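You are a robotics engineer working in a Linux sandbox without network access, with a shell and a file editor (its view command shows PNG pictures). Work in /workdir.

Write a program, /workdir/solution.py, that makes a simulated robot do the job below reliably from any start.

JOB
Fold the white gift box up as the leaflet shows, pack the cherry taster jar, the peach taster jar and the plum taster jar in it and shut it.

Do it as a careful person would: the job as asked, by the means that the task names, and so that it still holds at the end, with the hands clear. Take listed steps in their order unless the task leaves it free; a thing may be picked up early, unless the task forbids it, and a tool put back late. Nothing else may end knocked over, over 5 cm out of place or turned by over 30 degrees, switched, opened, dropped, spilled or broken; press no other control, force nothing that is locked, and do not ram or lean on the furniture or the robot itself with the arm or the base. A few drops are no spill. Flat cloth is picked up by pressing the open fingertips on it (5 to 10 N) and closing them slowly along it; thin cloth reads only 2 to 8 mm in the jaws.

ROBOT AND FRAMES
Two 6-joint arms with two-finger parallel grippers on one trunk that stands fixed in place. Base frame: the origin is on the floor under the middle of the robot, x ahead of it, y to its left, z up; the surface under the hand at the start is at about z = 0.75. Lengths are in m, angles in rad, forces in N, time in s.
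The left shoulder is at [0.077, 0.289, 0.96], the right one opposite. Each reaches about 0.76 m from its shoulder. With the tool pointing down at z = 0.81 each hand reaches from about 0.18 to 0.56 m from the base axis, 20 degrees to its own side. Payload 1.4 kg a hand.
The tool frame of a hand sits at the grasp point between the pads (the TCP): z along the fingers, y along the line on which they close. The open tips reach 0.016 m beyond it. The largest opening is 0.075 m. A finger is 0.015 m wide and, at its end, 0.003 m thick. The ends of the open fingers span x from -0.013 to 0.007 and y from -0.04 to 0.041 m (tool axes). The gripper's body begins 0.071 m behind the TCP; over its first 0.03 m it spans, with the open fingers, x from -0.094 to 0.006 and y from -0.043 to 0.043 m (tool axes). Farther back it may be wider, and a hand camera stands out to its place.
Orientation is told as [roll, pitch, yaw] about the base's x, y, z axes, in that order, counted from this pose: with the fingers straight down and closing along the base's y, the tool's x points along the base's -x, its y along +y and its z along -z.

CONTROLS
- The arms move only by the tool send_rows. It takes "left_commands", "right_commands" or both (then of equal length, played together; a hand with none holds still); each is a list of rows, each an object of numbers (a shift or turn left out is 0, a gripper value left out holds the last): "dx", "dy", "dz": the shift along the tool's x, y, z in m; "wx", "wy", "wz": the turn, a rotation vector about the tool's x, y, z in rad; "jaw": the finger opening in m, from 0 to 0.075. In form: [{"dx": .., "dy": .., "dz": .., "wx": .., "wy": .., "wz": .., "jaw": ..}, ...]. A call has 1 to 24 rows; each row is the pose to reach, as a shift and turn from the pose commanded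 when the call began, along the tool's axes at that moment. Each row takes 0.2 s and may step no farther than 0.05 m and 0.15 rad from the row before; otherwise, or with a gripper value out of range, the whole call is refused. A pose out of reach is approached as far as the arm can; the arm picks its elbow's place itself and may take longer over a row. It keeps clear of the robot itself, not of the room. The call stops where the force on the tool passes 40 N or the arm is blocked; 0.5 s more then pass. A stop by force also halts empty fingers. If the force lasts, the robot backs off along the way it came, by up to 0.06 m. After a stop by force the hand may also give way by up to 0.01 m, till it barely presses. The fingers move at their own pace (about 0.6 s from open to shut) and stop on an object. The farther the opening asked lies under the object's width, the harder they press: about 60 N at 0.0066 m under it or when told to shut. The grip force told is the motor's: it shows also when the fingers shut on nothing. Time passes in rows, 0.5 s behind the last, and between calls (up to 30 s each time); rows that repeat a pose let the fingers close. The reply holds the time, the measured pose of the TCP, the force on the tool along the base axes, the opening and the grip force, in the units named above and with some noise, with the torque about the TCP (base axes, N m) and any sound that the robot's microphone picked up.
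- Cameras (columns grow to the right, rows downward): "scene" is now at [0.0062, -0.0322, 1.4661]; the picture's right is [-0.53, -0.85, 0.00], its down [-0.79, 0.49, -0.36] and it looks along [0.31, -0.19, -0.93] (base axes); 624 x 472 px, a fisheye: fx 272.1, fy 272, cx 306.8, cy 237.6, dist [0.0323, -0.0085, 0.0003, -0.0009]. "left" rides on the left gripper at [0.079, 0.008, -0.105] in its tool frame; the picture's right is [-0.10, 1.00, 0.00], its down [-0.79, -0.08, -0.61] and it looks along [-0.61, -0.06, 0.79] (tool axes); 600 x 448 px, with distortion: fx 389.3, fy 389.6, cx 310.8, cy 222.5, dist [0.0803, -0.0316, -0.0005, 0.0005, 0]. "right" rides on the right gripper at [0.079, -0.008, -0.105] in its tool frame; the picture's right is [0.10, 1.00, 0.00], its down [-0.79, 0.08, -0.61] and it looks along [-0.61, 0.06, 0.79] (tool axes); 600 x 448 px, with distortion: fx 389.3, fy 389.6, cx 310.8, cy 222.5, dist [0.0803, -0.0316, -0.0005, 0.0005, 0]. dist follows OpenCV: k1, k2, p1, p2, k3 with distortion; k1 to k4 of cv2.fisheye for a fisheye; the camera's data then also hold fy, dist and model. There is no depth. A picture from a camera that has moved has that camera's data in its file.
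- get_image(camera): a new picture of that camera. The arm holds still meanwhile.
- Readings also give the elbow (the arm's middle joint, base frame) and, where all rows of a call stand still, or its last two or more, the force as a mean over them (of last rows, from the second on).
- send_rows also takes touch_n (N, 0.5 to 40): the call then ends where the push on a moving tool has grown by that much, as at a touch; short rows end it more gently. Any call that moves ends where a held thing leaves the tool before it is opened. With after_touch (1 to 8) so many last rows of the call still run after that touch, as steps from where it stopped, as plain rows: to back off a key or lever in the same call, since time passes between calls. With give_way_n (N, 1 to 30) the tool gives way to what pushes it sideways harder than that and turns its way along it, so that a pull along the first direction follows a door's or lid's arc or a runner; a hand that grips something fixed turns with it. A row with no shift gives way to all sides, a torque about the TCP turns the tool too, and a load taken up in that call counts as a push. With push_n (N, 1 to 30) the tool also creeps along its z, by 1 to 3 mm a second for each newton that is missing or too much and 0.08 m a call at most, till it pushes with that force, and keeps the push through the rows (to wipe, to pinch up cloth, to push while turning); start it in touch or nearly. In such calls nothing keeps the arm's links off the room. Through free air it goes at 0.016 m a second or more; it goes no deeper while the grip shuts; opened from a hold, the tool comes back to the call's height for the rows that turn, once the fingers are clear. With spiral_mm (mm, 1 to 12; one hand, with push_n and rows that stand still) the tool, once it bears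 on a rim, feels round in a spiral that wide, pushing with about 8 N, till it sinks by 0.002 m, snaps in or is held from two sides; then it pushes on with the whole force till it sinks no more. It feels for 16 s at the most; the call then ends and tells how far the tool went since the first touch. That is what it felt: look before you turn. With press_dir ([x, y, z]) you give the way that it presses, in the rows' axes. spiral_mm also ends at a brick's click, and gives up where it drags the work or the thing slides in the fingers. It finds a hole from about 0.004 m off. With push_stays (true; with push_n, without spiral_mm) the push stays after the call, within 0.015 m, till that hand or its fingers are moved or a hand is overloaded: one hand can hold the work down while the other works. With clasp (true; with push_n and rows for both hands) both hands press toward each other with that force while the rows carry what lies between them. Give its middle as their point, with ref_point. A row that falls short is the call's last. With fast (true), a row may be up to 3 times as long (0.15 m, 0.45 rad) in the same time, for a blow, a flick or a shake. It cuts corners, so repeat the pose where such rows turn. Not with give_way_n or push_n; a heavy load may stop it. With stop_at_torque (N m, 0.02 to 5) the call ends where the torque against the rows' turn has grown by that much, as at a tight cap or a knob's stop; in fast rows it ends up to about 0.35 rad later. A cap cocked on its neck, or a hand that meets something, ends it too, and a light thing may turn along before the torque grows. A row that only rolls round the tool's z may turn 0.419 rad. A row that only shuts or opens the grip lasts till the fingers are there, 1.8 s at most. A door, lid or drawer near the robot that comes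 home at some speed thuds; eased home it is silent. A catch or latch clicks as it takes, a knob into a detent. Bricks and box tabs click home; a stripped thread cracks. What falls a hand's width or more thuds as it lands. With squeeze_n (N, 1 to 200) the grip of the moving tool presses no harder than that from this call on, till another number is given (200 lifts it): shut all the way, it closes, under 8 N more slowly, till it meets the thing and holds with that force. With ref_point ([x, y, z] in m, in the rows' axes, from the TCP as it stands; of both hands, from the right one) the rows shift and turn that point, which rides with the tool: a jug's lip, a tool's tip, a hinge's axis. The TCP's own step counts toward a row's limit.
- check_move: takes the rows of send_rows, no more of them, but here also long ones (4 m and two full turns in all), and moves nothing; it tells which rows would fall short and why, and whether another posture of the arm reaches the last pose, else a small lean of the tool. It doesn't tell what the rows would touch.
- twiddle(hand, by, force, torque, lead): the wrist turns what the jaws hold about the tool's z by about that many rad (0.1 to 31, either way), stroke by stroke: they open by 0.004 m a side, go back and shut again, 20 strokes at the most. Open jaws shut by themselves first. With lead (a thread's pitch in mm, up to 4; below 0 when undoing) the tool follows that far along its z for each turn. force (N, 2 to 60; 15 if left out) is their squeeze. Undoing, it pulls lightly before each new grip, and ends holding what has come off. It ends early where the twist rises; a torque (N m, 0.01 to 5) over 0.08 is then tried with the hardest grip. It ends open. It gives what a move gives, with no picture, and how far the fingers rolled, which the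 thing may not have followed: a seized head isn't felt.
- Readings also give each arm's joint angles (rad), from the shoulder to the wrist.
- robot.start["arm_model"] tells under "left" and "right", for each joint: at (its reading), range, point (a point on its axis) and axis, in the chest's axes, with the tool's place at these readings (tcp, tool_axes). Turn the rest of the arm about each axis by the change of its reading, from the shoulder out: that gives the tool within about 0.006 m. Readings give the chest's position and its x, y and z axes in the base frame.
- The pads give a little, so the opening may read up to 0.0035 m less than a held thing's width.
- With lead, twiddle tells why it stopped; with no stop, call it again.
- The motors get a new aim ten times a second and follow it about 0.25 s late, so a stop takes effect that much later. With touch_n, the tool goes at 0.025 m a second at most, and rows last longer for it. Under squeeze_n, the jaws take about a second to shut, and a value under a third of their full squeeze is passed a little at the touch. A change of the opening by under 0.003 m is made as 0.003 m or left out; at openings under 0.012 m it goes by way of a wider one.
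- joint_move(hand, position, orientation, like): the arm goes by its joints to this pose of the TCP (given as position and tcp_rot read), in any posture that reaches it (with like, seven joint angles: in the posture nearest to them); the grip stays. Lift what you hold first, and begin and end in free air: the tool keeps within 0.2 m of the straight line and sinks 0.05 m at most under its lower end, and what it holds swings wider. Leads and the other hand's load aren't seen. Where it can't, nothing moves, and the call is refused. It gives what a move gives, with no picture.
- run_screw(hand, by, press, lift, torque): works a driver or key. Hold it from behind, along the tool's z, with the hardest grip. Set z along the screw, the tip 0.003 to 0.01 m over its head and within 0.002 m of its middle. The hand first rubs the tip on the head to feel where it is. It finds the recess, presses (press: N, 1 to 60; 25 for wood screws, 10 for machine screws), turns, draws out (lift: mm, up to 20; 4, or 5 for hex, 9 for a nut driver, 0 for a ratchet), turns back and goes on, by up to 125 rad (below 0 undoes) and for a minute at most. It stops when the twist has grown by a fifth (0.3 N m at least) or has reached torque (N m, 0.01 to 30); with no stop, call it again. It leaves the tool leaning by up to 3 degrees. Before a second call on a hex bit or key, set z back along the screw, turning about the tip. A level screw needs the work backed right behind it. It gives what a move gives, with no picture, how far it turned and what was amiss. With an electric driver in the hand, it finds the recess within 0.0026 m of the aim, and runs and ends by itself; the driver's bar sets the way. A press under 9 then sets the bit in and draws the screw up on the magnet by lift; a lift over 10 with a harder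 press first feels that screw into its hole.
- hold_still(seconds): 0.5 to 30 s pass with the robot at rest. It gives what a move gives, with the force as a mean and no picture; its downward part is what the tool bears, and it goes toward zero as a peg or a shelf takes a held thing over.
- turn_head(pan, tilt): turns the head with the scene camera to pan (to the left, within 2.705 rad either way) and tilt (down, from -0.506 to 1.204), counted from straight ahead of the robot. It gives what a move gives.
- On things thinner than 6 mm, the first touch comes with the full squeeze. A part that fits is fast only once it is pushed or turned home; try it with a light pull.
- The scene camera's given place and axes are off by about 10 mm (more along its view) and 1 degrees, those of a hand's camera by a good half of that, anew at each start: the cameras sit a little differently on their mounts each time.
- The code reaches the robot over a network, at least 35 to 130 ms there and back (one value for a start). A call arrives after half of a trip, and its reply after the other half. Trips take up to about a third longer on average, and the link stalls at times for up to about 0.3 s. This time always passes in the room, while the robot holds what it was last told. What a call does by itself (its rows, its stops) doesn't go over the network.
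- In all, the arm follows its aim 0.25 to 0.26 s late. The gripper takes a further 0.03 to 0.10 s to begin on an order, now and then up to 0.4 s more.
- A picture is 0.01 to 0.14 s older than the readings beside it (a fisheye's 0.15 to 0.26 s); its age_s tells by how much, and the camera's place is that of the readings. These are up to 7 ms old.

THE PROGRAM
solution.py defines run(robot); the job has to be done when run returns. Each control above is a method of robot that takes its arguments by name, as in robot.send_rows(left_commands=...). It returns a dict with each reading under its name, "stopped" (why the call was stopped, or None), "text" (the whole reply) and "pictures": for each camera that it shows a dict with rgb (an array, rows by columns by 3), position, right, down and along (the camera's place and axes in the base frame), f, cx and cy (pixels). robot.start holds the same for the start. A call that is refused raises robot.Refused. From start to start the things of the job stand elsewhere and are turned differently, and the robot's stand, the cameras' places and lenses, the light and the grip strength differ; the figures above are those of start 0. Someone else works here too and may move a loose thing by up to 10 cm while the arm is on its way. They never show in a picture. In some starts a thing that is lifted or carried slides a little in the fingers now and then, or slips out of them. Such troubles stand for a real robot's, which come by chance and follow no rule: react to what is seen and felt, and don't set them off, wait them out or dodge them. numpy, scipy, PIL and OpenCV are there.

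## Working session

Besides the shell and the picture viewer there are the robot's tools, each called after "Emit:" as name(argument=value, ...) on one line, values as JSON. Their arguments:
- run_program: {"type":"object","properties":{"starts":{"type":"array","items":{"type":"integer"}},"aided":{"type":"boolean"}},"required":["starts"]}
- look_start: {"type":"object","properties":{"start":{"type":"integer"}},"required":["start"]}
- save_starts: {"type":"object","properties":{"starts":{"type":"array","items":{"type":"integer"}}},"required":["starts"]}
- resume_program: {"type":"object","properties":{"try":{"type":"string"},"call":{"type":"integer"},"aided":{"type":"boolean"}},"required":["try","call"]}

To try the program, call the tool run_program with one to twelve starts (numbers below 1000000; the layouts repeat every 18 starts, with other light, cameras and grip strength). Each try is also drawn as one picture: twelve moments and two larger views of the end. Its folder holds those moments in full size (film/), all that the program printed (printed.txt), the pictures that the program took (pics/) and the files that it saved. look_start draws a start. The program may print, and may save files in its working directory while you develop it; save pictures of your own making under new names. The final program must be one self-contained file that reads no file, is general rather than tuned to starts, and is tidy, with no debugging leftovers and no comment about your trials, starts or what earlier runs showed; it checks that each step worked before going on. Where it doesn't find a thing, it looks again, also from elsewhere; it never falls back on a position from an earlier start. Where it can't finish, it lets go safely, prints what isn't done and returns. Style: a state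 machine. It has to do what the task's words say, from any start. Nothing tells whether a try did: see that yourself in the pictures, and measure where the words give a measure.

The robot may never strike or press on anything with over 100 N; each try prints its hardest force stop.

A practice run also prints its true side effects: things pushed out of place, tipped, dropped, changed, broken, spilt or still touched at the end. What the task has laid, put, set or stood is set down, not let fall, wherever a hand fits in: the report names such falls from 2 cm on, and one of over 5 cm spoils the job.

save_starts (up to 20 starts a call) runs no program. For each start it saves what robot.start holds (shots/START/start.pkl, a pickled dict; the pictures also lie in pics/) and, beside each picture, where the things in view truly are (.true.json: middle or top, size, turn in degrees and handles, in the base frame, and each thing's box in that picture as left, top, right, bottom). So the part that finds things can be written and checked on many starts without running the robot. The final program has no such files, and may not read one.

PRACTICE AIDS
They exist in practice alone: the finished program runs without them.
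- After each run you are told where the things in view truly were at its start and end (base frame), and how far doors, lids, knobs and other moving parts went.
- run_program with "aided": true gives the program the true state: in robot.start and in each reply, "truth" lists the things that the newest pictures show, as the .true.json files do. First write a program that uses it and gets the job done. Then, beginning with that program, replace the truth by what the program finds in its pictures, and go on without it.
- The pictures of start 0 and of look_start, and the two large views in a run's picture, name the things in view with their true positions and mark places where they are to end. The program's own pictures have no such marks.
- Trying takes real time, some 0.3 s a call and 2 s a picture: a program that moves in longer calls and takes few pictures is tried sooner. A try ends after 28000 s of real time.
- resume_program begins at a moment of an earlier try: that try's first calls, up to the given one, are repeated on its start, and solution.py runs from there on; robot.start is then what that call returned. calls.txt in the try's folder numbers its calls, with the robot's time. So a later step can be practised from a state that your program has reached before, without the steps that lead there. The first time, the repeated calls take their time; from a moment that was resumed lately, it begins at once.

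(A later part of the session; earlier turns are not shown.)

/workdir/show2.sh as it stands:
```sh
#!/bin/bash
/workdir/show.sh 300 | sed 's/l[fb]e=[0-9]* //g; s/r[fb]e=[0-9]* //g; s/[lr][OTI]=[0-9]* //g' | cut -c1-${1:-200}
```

```bash
cd /workdir; ls; wc -l src/*.py; cat mk.sh go.sh; cat exp/e40.py
```

```text
__pycache__
exp
go.sh
last.sh
mk.sh
old
pics
runs
shots
show.sh
show2.sh
solution.py
src
start0
tools
view
    77 src/cal.py
    58 src/cam.py
   170 src/cell.py
   148 src/dbg.py
   108 src/find.py
   123 src/geo.py
   101 src/jobs.py
   241 src/kin.py
   388 src/motions.py
   190 src/plan.py
   111 src/rig.py
   120 src/rig0.py
   132 src/step.py
   156 src/track.py
  2123 total
#!/bin/bash
# mk.sh experiment.py [checkpoint.pkl]
cd /workdir; cat src/kin.py src/cam.py src/geo.py src/track.py src/find.py src/plan.py src/rig.py src/step.py src/motions.py src/jobs.py src/cal.py src/cell.py src/dbg.py $1 > solution.py
[ -n "$2" ] && python3 -c "
import sys,zlib,base64
print('BLOB=%r'%base64.b64encode(zlib.compress(open('$2','rb').read())).decode())" >> solution.py
python3 -m py_compile solution.py
#!/bin/bash
# go.sh exp run [call]: build with the run's checkpoint (latest if no call)
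cd /workdir; d=$(ls -d runs/$2_*|head -1); n=${3:-$(ls $d | grep -o '^cp[0-9]*' | tr -d cp | sort -n | tail -1)}
./mk.sh exp/$1.py $d/cp$n.pkl && echo "$d call $n"
def run(robot):
    global VERBOSE
    c=restore(robot,BLOB)
    VERBOSE=2
    do(c,'crimp wing',lambda b:crimp_wing_job(b,1))
    if c.box['wing',1]<80: return
    VERBOSE=0
    do(c,'crimp wing',lambda b:crimp_wing_job(b,-1))
    if c.box['wing',-1]<80: return
    VERBOSE=2
    do(c,'shut',shut_job)
```

Emit:
resume_program(try="065_start2", call=549, aided=true)

```text
start 2: the program ran to its end; ended at 1438 s after 51 calls; force stops 0; side effects: none; picture: runs/066_start2/film.png
truly, at the start (base frame, m): white gift box middle [0.389, 0.171, 0.751], turned -64.0 degrees; cherry taster jar middle [0.385, -0.25, 0.773], turned -68.0 degrees; white gift box inside top [0.393, 0.173, 0.753], turned -64.0 degrees; peach taster jar middle [0.459, -0.22, 0.773], turned -68.0 degrees; plum taster jar middle [0.533, -0.189, 0.773], turned -68.0 degrees; white gift box front wall middle [0.315, 0.136, 0.751], turned to 0.0 degrees (shut 90.0, open 0.0); white gift box right front ear middle [0.365, 0.035, 0.751], turned to -0.0 degrees (shut 90.0, open 0.0); white gift box left front ear middle [0.267, 0.238, 0.751], turned to -0.0 degrees (shut 90.0, open 0.0); white gift box right outer wall middle [0.443, 0.06, 0.751], turned to -0.0 degrees (shut 90.0, open 0.0); white gift box left outer wall middle [0.335, 0.283, 0.751], turned to -0.0 degrees (shut 90.0, open 0.0); white gift box back wall middle [0.463, 0.207, 0.751], turned to -0.0 degrees (shut 90.0, open 0.0); white gift box right wall top middle [0.458, 0.029, 0.751], turned to -0.0 degrees (shut 90.0, open 0.0); white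 gift box left wall top middle [0.32, 0.313, 0.751], turned to -0.0 degrees (shut 90.0, open 0.0); white gift box right back ear middle [0.51, 0.105, 0.751], turned to 0.0 degrees (shut 90.0, open 0.0); white gift box right inner wall middle [0.472, 0.0, 0.751], turned to -0.0 degrees (shut 90.0, open 0.0); white gift box left back ear middle [0.412, 0.308, 0.751], turned to 0.0 degrees (shut 90.0, open 0.0)
truly, at the end (base frame, m): white gift box middle [0.398, -0.009, 0.751], turned -65.0 degrees; cherry taster jar middle [0.385, -0.25, 0.773], turned -68.0 degrees; white gift box inside top [0.401, -0.008, 0.753], turned -65.0 degrees; peach taster jar middle [0.459, -0.22, 0.773], turned -68.0 degrees; plum taster jar middle [0.533, -0.189, 0.773], turned -68.0 degrees; white gift box tuck flap middle [0.409, -0.004, 0.902], turned to 103.2 degrees (shut 90.0, open 0.0); white gift box left lid wing middle [0.381, 0.083, 0.859], turned to 67.6 degrees (shut 90.0, open 0.0); white gift box right wall top middle [0.435, -0.091, 0.813], turned to 87.7 degrees (shut 90.0, open 0.0); white gift box right front ear middle [0.409, -0.103, 0.78], turned to 89.4 degrees (shut 90.0, open 0.0); white gift box left wall top middle [0.36, 0.073, 0.813], turned to 87.0 degrees (shut 90.0, open 0.0); white gift box right lid wing middle [0.471, -0.088, 0.861], turned to 28.8 degrees (shut 90.0, open 0.0); white gift box right outer wall middle [0.437, -0.094, 0.782], turned to 89.5 degrees (shut 90.0, open 0.0); white gift box right inner wall middle [0.434, -0.088, 0.783], turned to 91.6 degrees (shut 90.0, open 0.0); white gift box lid middle [0.438, 0.009, 0.862], turned to 7.0 degrees (shut 90.0, open 0.0); white gift box left front ear middle [0.334, 0.06, 0.78], turned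 to 89.5 degrees (shut 90.0, open 0.0); white gift box front wall middle [0.351, -0.031, 0.782], turned to 90.4 degrees (shut 90.0, open 0.0)
truly, parts that move: white gift box front wall turns from 90 (shut) to 0 (open) degrees: 0 at the start, 0 to 90.4 on the way, 90.4 at the end; white gift box right front ear turns from 90 (shut) to 0 (open) degrees: -0 at the start, -0 to 89.4 on the way, 89.4 at the end; white gift box left front ear turns from 90 (shut) to 0 (open) degrees: -0 at the start, -0 to 89.5 on the way, 89.5 at the end; white gift box right outer wall turns from 90 (shut) to 0 (open) degrees: -0 at the start, -0 to 89.6 on the way, 89.5 at the end; white gift box left outer wall turns from 90 (shut) to 0 (open) degrees: -0 at the start, -0 to 90.3 on the way, 89.6 at the end; white gift box back wall turns from 90 (shut) to 0 (open) degrees: -0 at the start, -0 to 91.3 on the way, 90.7 at the end; white gift box right wall top turns from 90 (shut) to 0 (open) degrees: -0 at the start, -0 to 87.7 on the way, 87.7 at the end; white gift box left wall top turns from 90 (shut) to 0 (open) degrees: -0 at the start, -0 to 87 on the way, 87 at the end
=91 L=7 TK=171 lfe=90 lO=90 lT=85 lI=94 lW=68 rT=88 rW=67 (398 5 y-90 t0) 
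1378 key 8 l -3,28,134 F 0,0,-2 g6 | F=90 B=91 L=7 TK=172 lfe=89 lO=90 lT=85 lI=94 lW=68 rT=88 rW=66 (397 -6 y-75 t0) 
1379 key 9 l 0,21,134 F 0,0,-1 g6 | F=90 B=91 L=7 TK=172 lfe=90 lO=90 lT=85 lI=94 lW=68 rT=88 rW=66 (396 -14 y-62 t0) 
1381 key 10 l 15,0,139 F 0,0,1 g75 | F=90 B=91 L=7 TK=103 lfe=90 lO=90 lT=85 lI=94 lW=68 rT=88 rW=66 (395 -14 y-61 t0) 
1382 key 11 l 13,-10,195 F 0,0,0 g75 | F=90 B=91 L=7 TK=103 lfe=90 lO=90 lT=85 lI=94 lW=68 rT=88 rW=66 (395 -14 y-61 t0) 
look 578: F=91 B=91 L=7 TK=104 rfe=89 rbe=89 rW=66 rO=89 rT=88 rI=92 lfe=90 lbe=90 lW=68 lO=89 lT=85 lI=94 box(0.387 -0.015 0.749 y-62 t1) share 0.78 off [ 0.2 -0.5 -0.3 -0.7  2.7 -0.6]
crimp wing 2s
  l cost 6.6 room 1.44 flaws 6.5 seat 0.0
  x -158 -23 0.10 0.39 -0.08 167 -0.91 0.27 0.00 0.11 0.39 -0.01 -1.08
1398 key 1 l -91,-25,69 F 0,0,0 g0 | F=90 B=91 L=7 TK=103 lO=90 lT=85 lI=94 lW=68 rT=88 rI=92 rW=66 (395 -14 y-61 t0) 
1400 key 2 l -91,-32,60 F 1,1,-16 g0 | F=90 B=91 L=7 TK=103 lO=90 lT=86 lI=93 lW=68 rT=88 rI=92 rW=66 (395 -14 y-61 t0) 
1407 key 1 r 110,49,118 F 0,0,1 g75 | F=90 L=7 TK=103 lO=90 lT=87 lI=93 lW=68 rO=90 rT=88 rI=92 rW=66 (395 -14 y-61 t0) 
1408 key 2 r 84,39,114 F -1,0,0 g75 | F=90 L=7 TK=103 lO=90 lT=87 lI=93 lW=68 rO=90 rT=88 rI=92 rW=98 (395 -14 y-61 t0) 
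1410 key 3 r 63,31,113 F 0,1,0 g54 | F=90 L=4 TK=103 lO=90 lT=87 lI=92 lW=68 rO=90 rT=88 rI=92 rW=67 (396 -14 y-61 t0) 
1411 key 4 r 60,27,113 F -2,1,-1 g38 | F=90 L=9 TK=103 lO=90 lT=87 lI=92 lW=68 rO=90 rT=88 rI=92 rW=52 (396 -14 y-61 t1) 
1413 key 5 r 55,36,115 F -1,-1,0 g18 | F=90 L=11 TK=103 lO=90 lT=87 lI=92 lW=68 rO=90 rT=88 rI=92 rW=28 (396 -13 y-61 t0) 
1426 key 6 r 52,41,117 F -1,0,0 g8 | F=90 L=9 TK=103 lO=90 lT=87 lI=92 lW=68 rO=90 rT=88 rI=92 rW=11 (398 -9 y-65 t0) 
1427 key 7 r 60,14,122 F 1,0,0 g75 | F=90 L=7 TK=103 lO=90 lT=87 lI=92 lW=68 rO=90 rT=88 rI=92 rW=29 (398 -9 y-65 t0) 
1429 key 8 r 100,-1,155 F 2,-1,1 g75 | F=90 L=7 TK=103 lO=90 lT=87 lI=92 lW=68 rO=90 rT=88 rI=92 rW=29 (398 -9 y-65 t0) 
1430 key 3 l -92,-27,65 F 0,0,1 g0 | F=90 L=7 TK=103 lO=90 lT=87 lI=92 lW=68 rO=90 rT=88 rI=92 rW=29 (398 -9 y-65 t0) 
1431 key 4 l -96,-39,93 F -1,-1,4 g0 | F=90 L=7 TK=103 lO=90 lT=87 lI=92 lW=68 rO=90 rT=88 rI=92 rW=29 (398 -9 y-65 t0) 
look 600: F=91 B=91 L=7 TK=103 rfe=89 rbe=89 rW=29 rO=90 rT=88 rI=92 lfe=89 lbe=90 lW=67 lO=90 lT=88 lI=93 box(0.390 -0.011 0.749 y-66 t0) share 0.86 off [ 0.1 -0.3 -0.1 -0.6  1.  -0.8]
```

```bash
cd /workdir; ./show2.sh 170; cat src/kin.py src/geo.py src/cam.py
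```

```text
crimp wing 2s
  l cost 44.5 room 0.07 flaws 14.7 seat 0.0; 0.2 lag 0.8; 1.4 obst 0.2 b58; 1.5 box(h1) 0.6 b7; 1.6 box(h1) 0.1 b10
  x -158 -30 0.44 -0.10 -2.94 172 -1.28 -0.21 0.30 -0.57 0.40 0.01 -1.74
  l cost 19.5 room 1.29 flaws 19.1 seat 0.1
  x -158 -17 -0.10 0.24 -1.92 168 -0.86 0.27 -0.02 0.60 0.39 -0.01 -1.06
  l cost 0.4 room 1.57 flaws 0.4 seat 0.0
  x -5.17 0.12 0.11 -0.00 0.19 0.40 0.01 -1.74
1347 key 1 l -6,38,168 F 0,0,1 g75 | F=90 B=91 L=7 TK=87 lW=68 rW=67 (403 14 y-99 t0) 
1349 key 2 l -8,12,136 F 0,0,0 g56 | F=90 B=91 L=12 TK=109 lW=68 rW=67 (403 14 y-99 t0) 
1351 key 3 l -8,11,131 F 0,0,-2 g33 | F=90 B=91 L=13 TK=128 lW=68 rW=67 (397 15 y-99 t0) 
1352 key 4 l -8,17,132 F 0,1,-2 g22 | F=90 B=91 L=10 TK=143 lW=68 rW=67 (393 14 y-99 t0) 
1369 key 5 l -7,36,134 F 0,1,-2 g12 | F=90 B=91 L=7 TK=161 lW=68 rW=67 (400 11 y-100 t0) 
1373 key 6 l -6,36,134 F 0,0,-1 g8 | F=90 B=91 L=7 TK=169 lW=68 rW=67 (400 11 y-99 t0) 
1374 key 7 l -5,33,134 F 0,0,-1 g8 | F=90 B=91 L=7 TK=171 lW=68 rW=67 (398 5 y-90 t0) 
1378 key 8 l -3,28,134 F 0,0,-2 g6 | F=90 B=91 L=7 TK=172 lW=68 rW=66 (397 -6 y-75 t0) 
1379 key 9 l 0,21,134 F 0,0,-1 g6 | F=90 B=91 L=7 TK=172 lW=68 rW=66 (396 -14 y-62 t0) 
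1381 key 10 l 15,0,139 F 0,0,1 g75 | F=90 B=91 L=7 TK=103 lW=68 rW=66 (395 -14 y-61 t0) 
1382 key 11 l 13,-10,195 F 0,0,0 g75 | F=90 B=91 L=7 TK=103 lW=68 rW=66 (395 -14 y-61 t0) 
look 578: F=91 B=91 L=7 TK=104 rW=66 lW=68 box(0.387 -0.015 0.749 y-62 t1) share 0.78 off [ 0.2 -0.5 -0.3 -0.7  2.7 -0.6]
crimp wing 2s
  l cost 6.6 room 1.44 flaws 6.5 seat 0.0
  x -158 -23 0.10 0.39 -0.08 167 -0.91 0.27 0.00 0.11 0.39 -0.01 -1.08
1398 key 1 l -91,-25,69 F 0,0,0 g0 | F=90 B=91 L=7 TK=103 lW=68 rW=66 (395 -14 y-61 t0) 
1400 key 2 l -91,-32,60 F 1,1,-16 g0 | F=90 B=91 L=7 TK=103 lW=68 rW=66 (395 -14 y-61 t0) 
1407 key 1 r 110,49,118 F 0,0,1 g75 | F=90 L=7 TK=103 lW=68 rW=66 (395 -14 y-61 t0) 
1408 key 2 r 84,39,114 F -1,0,0 g75 | F=90 L=7 TK=103 lW=68 rW=98 (395 -14 y-61 t0) 
1410 key 3 r 63,31,113 F 0,1,0 g54 | F=90 L=4 TK=103 lW=68 rW=67 (396 -14 y-61 t0) 
1411 key 4 r 60,27,113 F -2,1,-1 g38 | F=90 L=9 TK=103 lW=68 rW=52 (396 -14 y-61 t1) 
1413 key 5 r 55,36,115 F -1,-1,0 g18 | F=90 L=11 TK=103 lW=68 rW=28 (396 -13 y-61 t0) 
1426 key 6 r 52,41,117 F -1,0,0 g8 | F=90 L=9 TK=103 lW=68 rW=11 (398 -9 y-65 t0) 
1427 key 7 r 60,14,122 F 1,0,0 g75 | F=90 L=7 TK=103 lW=68 rW=29 (398 -9 y-65 t0) 
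1429 key 8 r 100,-1,155 F 2,-1,1 g75 | F=90 L=7 TK=103 lW=68 rW=29 (398 -9 y-65 t0) 
1430 key 3 l -92,-27,65 F 0,0,1 g0 | F=90 L=7 TK=103 lW=68 rW=29 (398 -9 y-65 t0) 
1431 key 4 l -96,-39,93 F -1,-1,4 g0 | F=90 L=7 TK=103 lW=68 rW=29 (398 -9 y-65 t0) 
look 600: F=91 B=91 L=7 TK=103 rW=29 lW=67 box(0.390 -0.011 0.749 y-66 t0) share 0.86 off [ 0.1 -0.3 -0.1 -0.6  1.  -0.8]
import re
from functools import cached_property
from itertools import groupby

import numpy as np
import cv2
from scipy.optimize import least_squares
from scipy.spatial.transform import Rotation

MM = 0.001
DEG = np.pi / 180
TABLE = 0.75
DOWN = np.diag([-1.0, 1.0, -1.0])
EX, EY, EZ = np.eye(3)
RANDOM = np.random.default_rng(0)


# ---------------------------------------------------------------- poses (single or stacked)

def norm(v):
    return np.linalg.norm(v, axis=-1)


def unit(v):
    return np.asarray(v, float) / (norm(v)[..., None] + 1e-12)


def vec(*parts):
    return np.stack(np.broadcast_arrays(*parts), -1).astype(float)


def wrap(a):
    return (a + np.pi) % (2 * np.pi) - np.pi


def skew(v):
    return np.cross(np.eye(3), v[..., None, :])


def turn(v):
    """The rotation matrix of a rotation vector."""
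    K, a = skew(unit(v)), norm(v)[..., None, None]
    return np.eye(3) + np.sin(a) * K + (1 - np.cos(a)) * (K @ K)


def rotvec(R):
    return Rotation.from_matrix(R).as_rotvec()


def pose(R, p):
    T = np.zeros(np.broadcast_shapes(np.shape(R)[:-2], np.shape(p)[:-1]) + (4, 4))
    T[..., :3, :3], T[..., :3, 3], T[..., 3, 3] = R, p, 1
    return T


def rotate(T, v):
    return (T[..., :3, :3] @ np.asarray(v, float)[..., None])[..., 0]


def inv(T):
    R = np.swapaxes(T[..., :3, :3], -1, -2)
    return pose(R, -rotate(R, T[..., :3, 3]))


def apply(T, pts):
    """Carry one point, or rows of points, by a pose."""
    if np.ndim(pts) == 1:
        return rotate(T, pts) + T[..., :3, 3]
    return pts @ np.swapaxes(T[..., :3, :3], -1, -2) + T[..., None, :3, 3]


def shifted(T, d):
    return pose(T[..., :3, :3], T[..., :3, 3] + d)


def nudged(T, d):
    """A pose turned about its own origin by d[:3] and shifted by d[3:], both in the base's axes."""
    return pose(turn(d[:3]) @ T[:3, :3], T[:3, 3] + d[3:])


def difference(A, B):
    """The nudge that takes B to A."""
    return np.r_[rotvec(A[:3, :3] @ B[:3, :3].T), A[:3, 3] - B[:3, 3]]


def on_table(x, y, yaw):
    return pose(turn(vec(0, 0, yaw)), vec(x, y, TABLE))


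def heading(T):
    return np.arctan2(T[1, 0], T[0, 0])


# ---------------------------------------------------------------- arms

class Chain:
    """Kinematics of one arm: a yaw joint, three pitch joints, a side bend and a roll."""
    LIVE = [0, 1, 3, 4, 5, 6]

    def __init__(self, start, side):
        m = start["arm_model"][side]
        chest = pose(np.array(start["chest axes"]).T, start["chest position"])
        self.at = np.array(m["at"])[self.LIVE]
        self.lo, self.hi = np.array(m["range"])[self.LIVE].T
        self.point = P = apply(chest, np.array(m["point"])[self.LIVE])
        self.axis = unit(rotate(chest, np.array(m["axis"])[self.LIVE]))
        self.lines = np.stack([np.c_[P, np.ones(6)], np.c_[self.axis, np.zeros(6)]], -1)
        self.twist = pose(skew(self.axis), np.cross(P, self.axis)) - np.diag([0, 0, 0, 1])
        self.tool = chest @ pose(Rotation.from_matrix(np.array(m["tool_axes"]).T).as_matrix(), m["tcp"])
        wrist = P[5] + self.axis[5] * ((P[4] - P[5]) @ self.axis[5])
        self.wrist = apply(inv(self.tool), wrist)
        self.shoulder = norm(P[1, :2] - P[0, :2]), P[1, 2]
        self.links = norm(P[2] - P[1]), norm(P[3] - P[2]), norm(wrist - P[3])
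        self.zero = self.angles(self.tool)[0]
        self.sign = np.sign(np.diag(self.angles(self.forward(self.at + 0.02 * np.eye(6))[0])[0] - self.zero))

    def forward(self, q):
        """The tool's pose, and a point and the direction of each joint's axis."""
        a = (q - self.at)[..., None, None]
        joints = np.eye(4) + np.sin(a) * self.twist + (1 - np.cos(a)) * (self.twist @ self.twist)
        for i in range(1, 6):
            joints[..., i, :, :] = joints[..., i - 1, :, :] @ joints[..., i, :, :]
        lines = joints[..., :3, :] @ self.lines
        return joints[..., 5, :, :] @ self.tool, lines[..., 0], lines[..., 1]

    def angles(self, T):
        """Geometric joint angles for tool poses, and the length of reach left over."""
        R, W = T[..., :3, :3], apply(T, self.wrist)
        dx, dy = W[..., 0] - self.point[0, 0], W[..., 1] - self.point[0, 1]
        yaw = np.arctan2(dy, dx)
        c, s = np.cos(yaw)[..., None], np.sin(yaw)[..., None]
        out, side = R[..., 0, :] * c + R[..., 1, :] * s, R[..., 1, :] * c - R[..., 0, :] * s
        dip = np.arctan2(-R[..., 2, 2], out[..., 2])
        upper, fore, hand = self.links
        r = np.hypot(dx, dy) - hand * np.cos(dip) - self.shoulder[0]
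        z = W[..., 2] + hand * np.sin(dip) - self.shoulder[1]
        span, aim = np.hypot(r, z), np.arctan2(-z, r)
        first = aim - np.arccos(np.clip((upper ** 2 + span ** 2 - fore ** 2) / (2 * upper * span), -1, 1))
        second = aim + np.arccos(np.clip((fore ** 2 + span ** 2 - upper ** 2) / (2 * fore * span), -1, 1))
        u = -out * np.sin(dip)[..., None] - R[..., 2, :] * np.cos(dip)[..., None]
        bend, roll = np.arcsin(np.clip(side[..., 2], -1, 1)), np.arctan2(u[..., 1], u[..., 0])
        return vec(yaw, first, second - first, dip - second, bend, roll), upper + fore - span

    def inverse(self, T):
        """Joint angles for tool poses, and the length of reach left over."""
        g, spare = self.angles(T)
        middle = (self.lo + self.hi) / 2
        return middle + wrap(self.at + self.sign * (g - self.zero) - middle), spare


TIP = np.array([0, 0, 16 * MM])
WIDE = 75 * MM
STIFFNESS = np.array([80.0, 80, 80, 10, 10, 10])


class Arm:
    """One arm: its readings, and how its true pose differs from them."""
    # Joint offsets (6), sag of the four loaded joints (4), lean (2) and shift (3) of the base, camera mount (6).
    USUAL = np.r_[np.zeros(6), 0.0012, 0.001, 0.008, 0.01, 0, -0.019, np.zeros(9)]
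    SPREAD = np.r_[0.008, 0.01, 0.01, 0.06, 0.04, 0.04, 0.0007, 0.0007, 0.004, 0.004,
                   0.006, 0.006, 0.02, 0.012, 0.012, 0.012, 0.012, 0.012, 0.004, 0.004, 0.006]
    # What each joint carries, in kg lumped at the joints and at the hand's middle.
    MASSES = np.triu(np.tile([0, 0.6, 1.1, 0.5, 0.5, 0, 1.2], (6, 1)))

    def __init__(self, start, side):
        self.side, self.chain = side, Chain(start, side)
        self.error = self.USUAL.copy()
        self.read(start)
        self.aim, self.jaw = self.reading, self.gap
        self.lens = View(start["pictures"][side])
        self.nominal_mount = inv(self.reading) @ self.lens.T
        self.astray = False

    def read(self, reply):
        s = self.side
        self.reading = pose(Rotation.from_euler("xyz", reply[s + "_tcp_rot"]).as_matrix() @ DOWN, reply[s + "_position"])
        self.gap, self.grip = reply[s + "_finger_gap"], reply[s + "_finger_force"]

    def base(self):
        R, foot = turn(np.r_[self.error[10:12], 0]), self.chain.point[0]
        return pose(R, foot - R @ foot + self.error[12:15])

    def bend(self, q):
        """True joint angles less their readings."""
        T, P, axes = self.chain.forward(q)
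        masses = self.MASSES @ np.concatenate([P, apply(T, [-0.038, 0, -0.115])[..., None, :]], -2)
        moments = masses - self.MASSES.sum(1)[:, None] * P
        weight = 9.81 * (moments[..., 0] * axes[..., 1] - moments[..., 1] * axes[..., 0])
        return self.error[:6] + weight * np.r_[0, self.error[6:10], 0]

    def true_joints(self, reading):
        q = self.chain.inverse(reading)[0]
        return q + self.bend(q)

    def tool_at(self, q):
        return self.base() @ self.chain.forward(q)[0]

    @property
    def q(self):
        return self.true_joints(self.reading)

    @property
    def aims(self):
        return np.r_[self.chain.inverse(self.aim)[0], self.jaw]

    @property
    def tool(self):
        return self.tool_at(self.q)

    @property
    def mount(self):
        return self.nominal_mount @ pose(turn(self.error[15:18]), self.error[18:])

    def camera(self, read):
        """The true pose of the hand's camera, from the pose that comes with a picture."""
        return self.tool_at(self.true_joints(read @ inv(self.nominal_mount))) @ self.mount

    def solve(self, T):
        """True joint angles for true tool poses, and their least distance from a limit (below 0: out of reach)."""
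        q, spare = self.chain.inverse(inv(self.base()) @ T)
        return q, np.minimum(self.leeway(q), 10 * spare - 0.05)

    def leeway(self, q):
        offset = self.error[:6]
        return np.minimum(q - self.chain.lo - np.maximum(offset, 0), self.chain.hi + np.minimum(offset, 0) - q).min(-1)

    def levers(self, q):
        """How each joint moves and turns the fingertips."""
        T, points, axes = self.chain.forward(q)
        return np.concatenate([np.cross(axes, apply(T, TIP)[..., None, :] - points), axes], -1)

    def give(self, q, load):
        """How far the soft joints trail their aims while the fingertips exert a force and a torque."""
        return (self.levers(q) * load[..., None, :]).sum(-1) / STIFFNESS

    def push(self):
        """The force that the fingertips exert, from how far the joints trail their aims."""
        q = self.chain.inverse(self.reading)[0]
        trust = 1 / np.array([0.6, 0.8, 0.6, 0.1, 0.1, 0.1])
        torque = STIFFNESS * (self.chain.inverse(self.aim)[0] - q)
        return np.linalg.lstsq(self.levers(q)[:, :3] * trust[:, None], torque * trust, rcond=None)[0]


# ---------------------------------------------------------------- the box

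CARD = 3 * MM
CREASE = 1.9  # N m to be asked for per metre of crease


class Panel:
    """One panel of the flat blank: its outline, and the crease that joins it to its parent."""

    def __init__(self, name, parent, pivot, out, outline, creases):
        self.name, self.parent = name, parent
        self.pivot = np.r_[np.array(pivot) * MM, CARD / 2]
        self.out = np.r_[out, 0.0]
        self.axis = np.cross(self.out, EZ)
        self.outline = np.array(outline, float) * MM
        self.creases = creases
        self.moment = CREASE * np.ptp(self.outline @ self.axis[:2])
        hull = cv2.convexHull(self.outline.astype(np.float32))[:, 0]
        along = np.roll(hull, -1, 0) - hull
        self.normals = unit(np.c_[along[:, 1], -along[:, 0]]).astype(np.float32)
        self.offsets = (self.normals * hull).sum(1)

    def beyond(self, pts):
        """How far points (3 by n) of the flat frame lie outside the outline."""
        return (self.normals @ pts[:2] - self.offsets[:, None]).max(0)


def make_panels():
    """The mailer's blank; x runs along the front wall, y toward the lid, sizes in millimetres."""
    def both(half):
        return half + [(-x, y) for x, y in half[::-1]]

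    def flip(outline, sx, sy=1):
        return [(sx * x, sy * y) for x, y in outline]

    ear = [(90.5, 54.3), (133, 54.3), (137.2, 58.5), (137.2, 94.4), (112.3, 108.7), (90.5, 110.3)]
    wing = [(82.5, 114.5), (90, 116), (99, 119.5), (108, 125.3), (117, 133.5), (125, 143.5), (133.7, 156.5),
            (133.7, 186.8), (82.5, 205)]
    inner = [(160.8, -48.7), (219.8, -45.7), (219.8, -9), (222.8, -9), (222.8, 9), (219.8, 9), (219.8, 45.7), (160.8, 48.7)]
    notch = [(90.5, -51.5), (90.5, -112.4), (10.5, -112.4), (7.4, -105), (0.1, -101.9)]
    tuck = [(77.4, 211.4), (77.4, 245.5), (74.6, 256), (66.9, 263.7), (56.4, 266.5)]
    panels = [Panel("floor", None, (0, 0), (1, 0), both([(93.3, -51.5), (93.3, 51.5)]), (0, 1, 2, 3)),
              Panel("front", "floor", (0, -51.5), (0, -1), both(notch), (0, 8, 9)),
              Panel("back", "floor", (0, 51.5), (0, 1), both([(90.5, 51.5), (90.5, 112.4)]), (0, 1, 2, 3)),
              Panel("lid", "back", (0, 112.4), (0, 1), both([(82.5, 112.4), (82.5, 211.4)]), (0, 1, 2, 3)),
              Panel("tuck", "lid", (0, 211.4), (0, 1), both(tuck), (9,))]
    for s in (1, -1):
        out = (s, 0)
        panels += [
            Panel(("front ear", s), "front", (89.6 * s, 0), out, flip(ear, s, -1), (5,)),
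            Panel(("back ear", s), "back", (89.6 * s, 0), out, flip(ear, s), (5,)),
            Panel(("wing", s), "lid", (81.6 * s, 0), out, flip(wing, s), (8,)),
            Panel(("outer", s), "floor", (93.3 * s, 0), out,
                  flip([(93.3, -52.8), (154.3, -52.8), (154.3, 52.8), (93.3, 52.8)], s), (1, 3)),
            Panel(("top", s), ("outer", s), (154.3 * s, 0), out,
                  flip([(154.3, -49), (160.8, -49), (160.8, 49), (154.3, 49)], s), (1, 3)),
            Panel(("inner", s), ("top", s), (160.8 * s, 0), out, flip(inner, s), (7,))]
    return panels


PANELS = make_panels()
INDEX = {p.name: i for i, p in enumerate(PANELS)}
CREASE_AXES = np.array([p.axis for p in PANELS])


class Box:
    """The pose of the box's floor, the angle of every crease, and where these carry each panel."""

    def __init__(self, T, angles=None):
        self.T = T
        self.angles = np.zeros(len(PANELS)) if angles is None else np.array(angles, float)
        frames = [T]
        for p, R in zip(PANELS[1:], turn(CREASE_AXES * self.angles[:, None])[1:]):
            frames.append(frames[INDEX[p.parent]] @ pose(R, p.pivot - R @ p.pivot))
        self.frames = np.array(frames)

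    def __getitem__(self, name):
        return self.angles[INDEX[name]] / DEG

    def folded(self, changes):
        angles = self.angles.copy()
        for name, degrees in changes.items():
            angles[INDEX[name]] = degrees * DEG
        return Box(self.T, angles)

    def at(self, T):
        return Box(T, self.angles)

    def spot(self, name, x, y, z):
        """Where a point of a panel is, given in millimetres on the flat blank; z is 0 on its outer face."""
        return rotate(self.frames[INDEX[name]], vec(x, y, z) * MM) + self.frames[INDEX[name], :3, 3]

    def corners(self):
        return [apply(F, np.c_[p.outline, np.zeros(len(p.outline))]) for p, F in zip(PANELS, self.frames)]

    def seat(self):
        """Where the floor lies when it is pressed flat on the table."""
        normal = self.T[:3, 2]
        level = turn(unit(np.cross(normal, EZ)) * np.arccos(min(normal[2], 1))) @ self.T[:3, :3]
        low = np.array([0, -np.sign(self.T[2, 1]) * 51.5 * MM, 0])
        return on_table(*(apply(self.T, low) - level @ low)[:2], heading(level))

    def flat(self, name="floor"):
        """The box in the frame of its seat, with one panel lying on the table."""
        return self.at(inv(self.frames[INDEX[name]]) @ self.T)

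    def local(self):
        return self.at(inv(self.seat()) @ self.T)

    @cached_property
    def raised(self):
        return [(p, F) for p, F, corners in zip(PANELS, inv(self.frames).astype(np.float32), self.corners()) if corners[:, 2].max() > CARD]

    def distance(self, pts, touched=(), free=False):
        """How far points (3 by n) in the seat's frame are from the table and from every raised panel."""
        nearest = pts[2] - np.float32(CARD / 2)
        for p, F in self.raised:
            flat = F[:3, :3] @ pts + F[:3, 3:]
            gap = np.hypot(np.maximum(p.beyond(flat), 0), flat[2] - CARD / 2)
            nearest = np.minimum(nearest, gap + free if p.name in touched else gap)
        return nearest - CARD / 2


# ---------------------------------------------------------------- cameras

class View:
    """A picture with its camera model."""

    def __init__(self, pic):
        self.rgb = pic["rgb"]
        R = np.array([pic["right"], pic["down"], pic["along"]], float).T
        self.T = pose(Rotation.from_matrix(R).as_matrix(), pic["position"])
        self.f = np.array([pic["f"], pic.get("fy", pic["f"])], float)
        self.c = np.array([pic["cx"], pic["cy"]], float)
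        self.k = np.r_[pic.get("dist", []), np.zeros(5)][:5]
        self.fisheye = pic.get("model") == "fisheye"
        self.size = np.array(self.rgb.shape[1::-1])

    def pixels(self, P):
        """Pixels of points given in the camera's own frame."""
        k = self.k
        if self.fisheye:
            r = np.hypot(P[..., 0], P[..., 1]) + 1e-12
            a = np.arctan2(r, P[..., 2])
            s = a * a
            xy = P[..., :2] * (a * (1 + s * (k[0] + s * (k[1] + s * (k[2] + s * k[3])))) / r)[..., None]
        else:
            xy = P[..., :2] / np.maximum(P[..., 2:], 1e-3)
            x, y = xy[..., 0], xy[..., 1]
            s = np.minimum(x * x + y * y, 1.5)
            g = 1 + s * (k[0] + s * (k[1] + s * k[4]))
            xy = np.stack([x * g + 2 * k[2] * x * y + k[3] * (s + 2 * x * x),
                           y * g + k[2] * (s + 2 * y * y) + 2 * k[3] * x * y], -1)
        return xy * self.f + self.c

    def project(self, pts, T=None):
        return self.pixels(apply(inv(self.T if T is None else T), pts))

    def rays(self, px):
        """Unit rays through pixels, in the camera's own frame."""
        px = np.asarray(px, float).reshape(-1, 1, 2)
        K = np.array([[self.f[0], 0, self.c[0]], [0, self.f[1], self.c[1]], [0, 0, 1]])
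        if self.fisheye:
            xy = cv2.fisheye.undistortPoints(px, K, self.k[:4].copy())
        else:
            xy = cv2.undistortPoints(px, K, self.k)
        d = np.c_[xy.reshape(-1, 2), np.ones(len(px))]
        return d / np.linalg.norm(d, axis=1, keepdims=True)

    def on_level(self, px, z, T=None):
        """Where the rays through pixels meet the level z."""
        T = self.T if T is None else T
        d = self.rays(px) @ T[:3, :3].T
        return T[:3, 3] + d * ((z - T[2, 3]) / d[:, 2])[:, None]

    def sample(self, pts, img=None, T=None):
        """The picture's values at a 2-d array of points."""
        px = self.project(pts, T).astype(np.float32)
        return cv2.remap(self.rgb if img is None else img, px[..., 0], px[..., 1], cv2.INTER_LINEAR)
```

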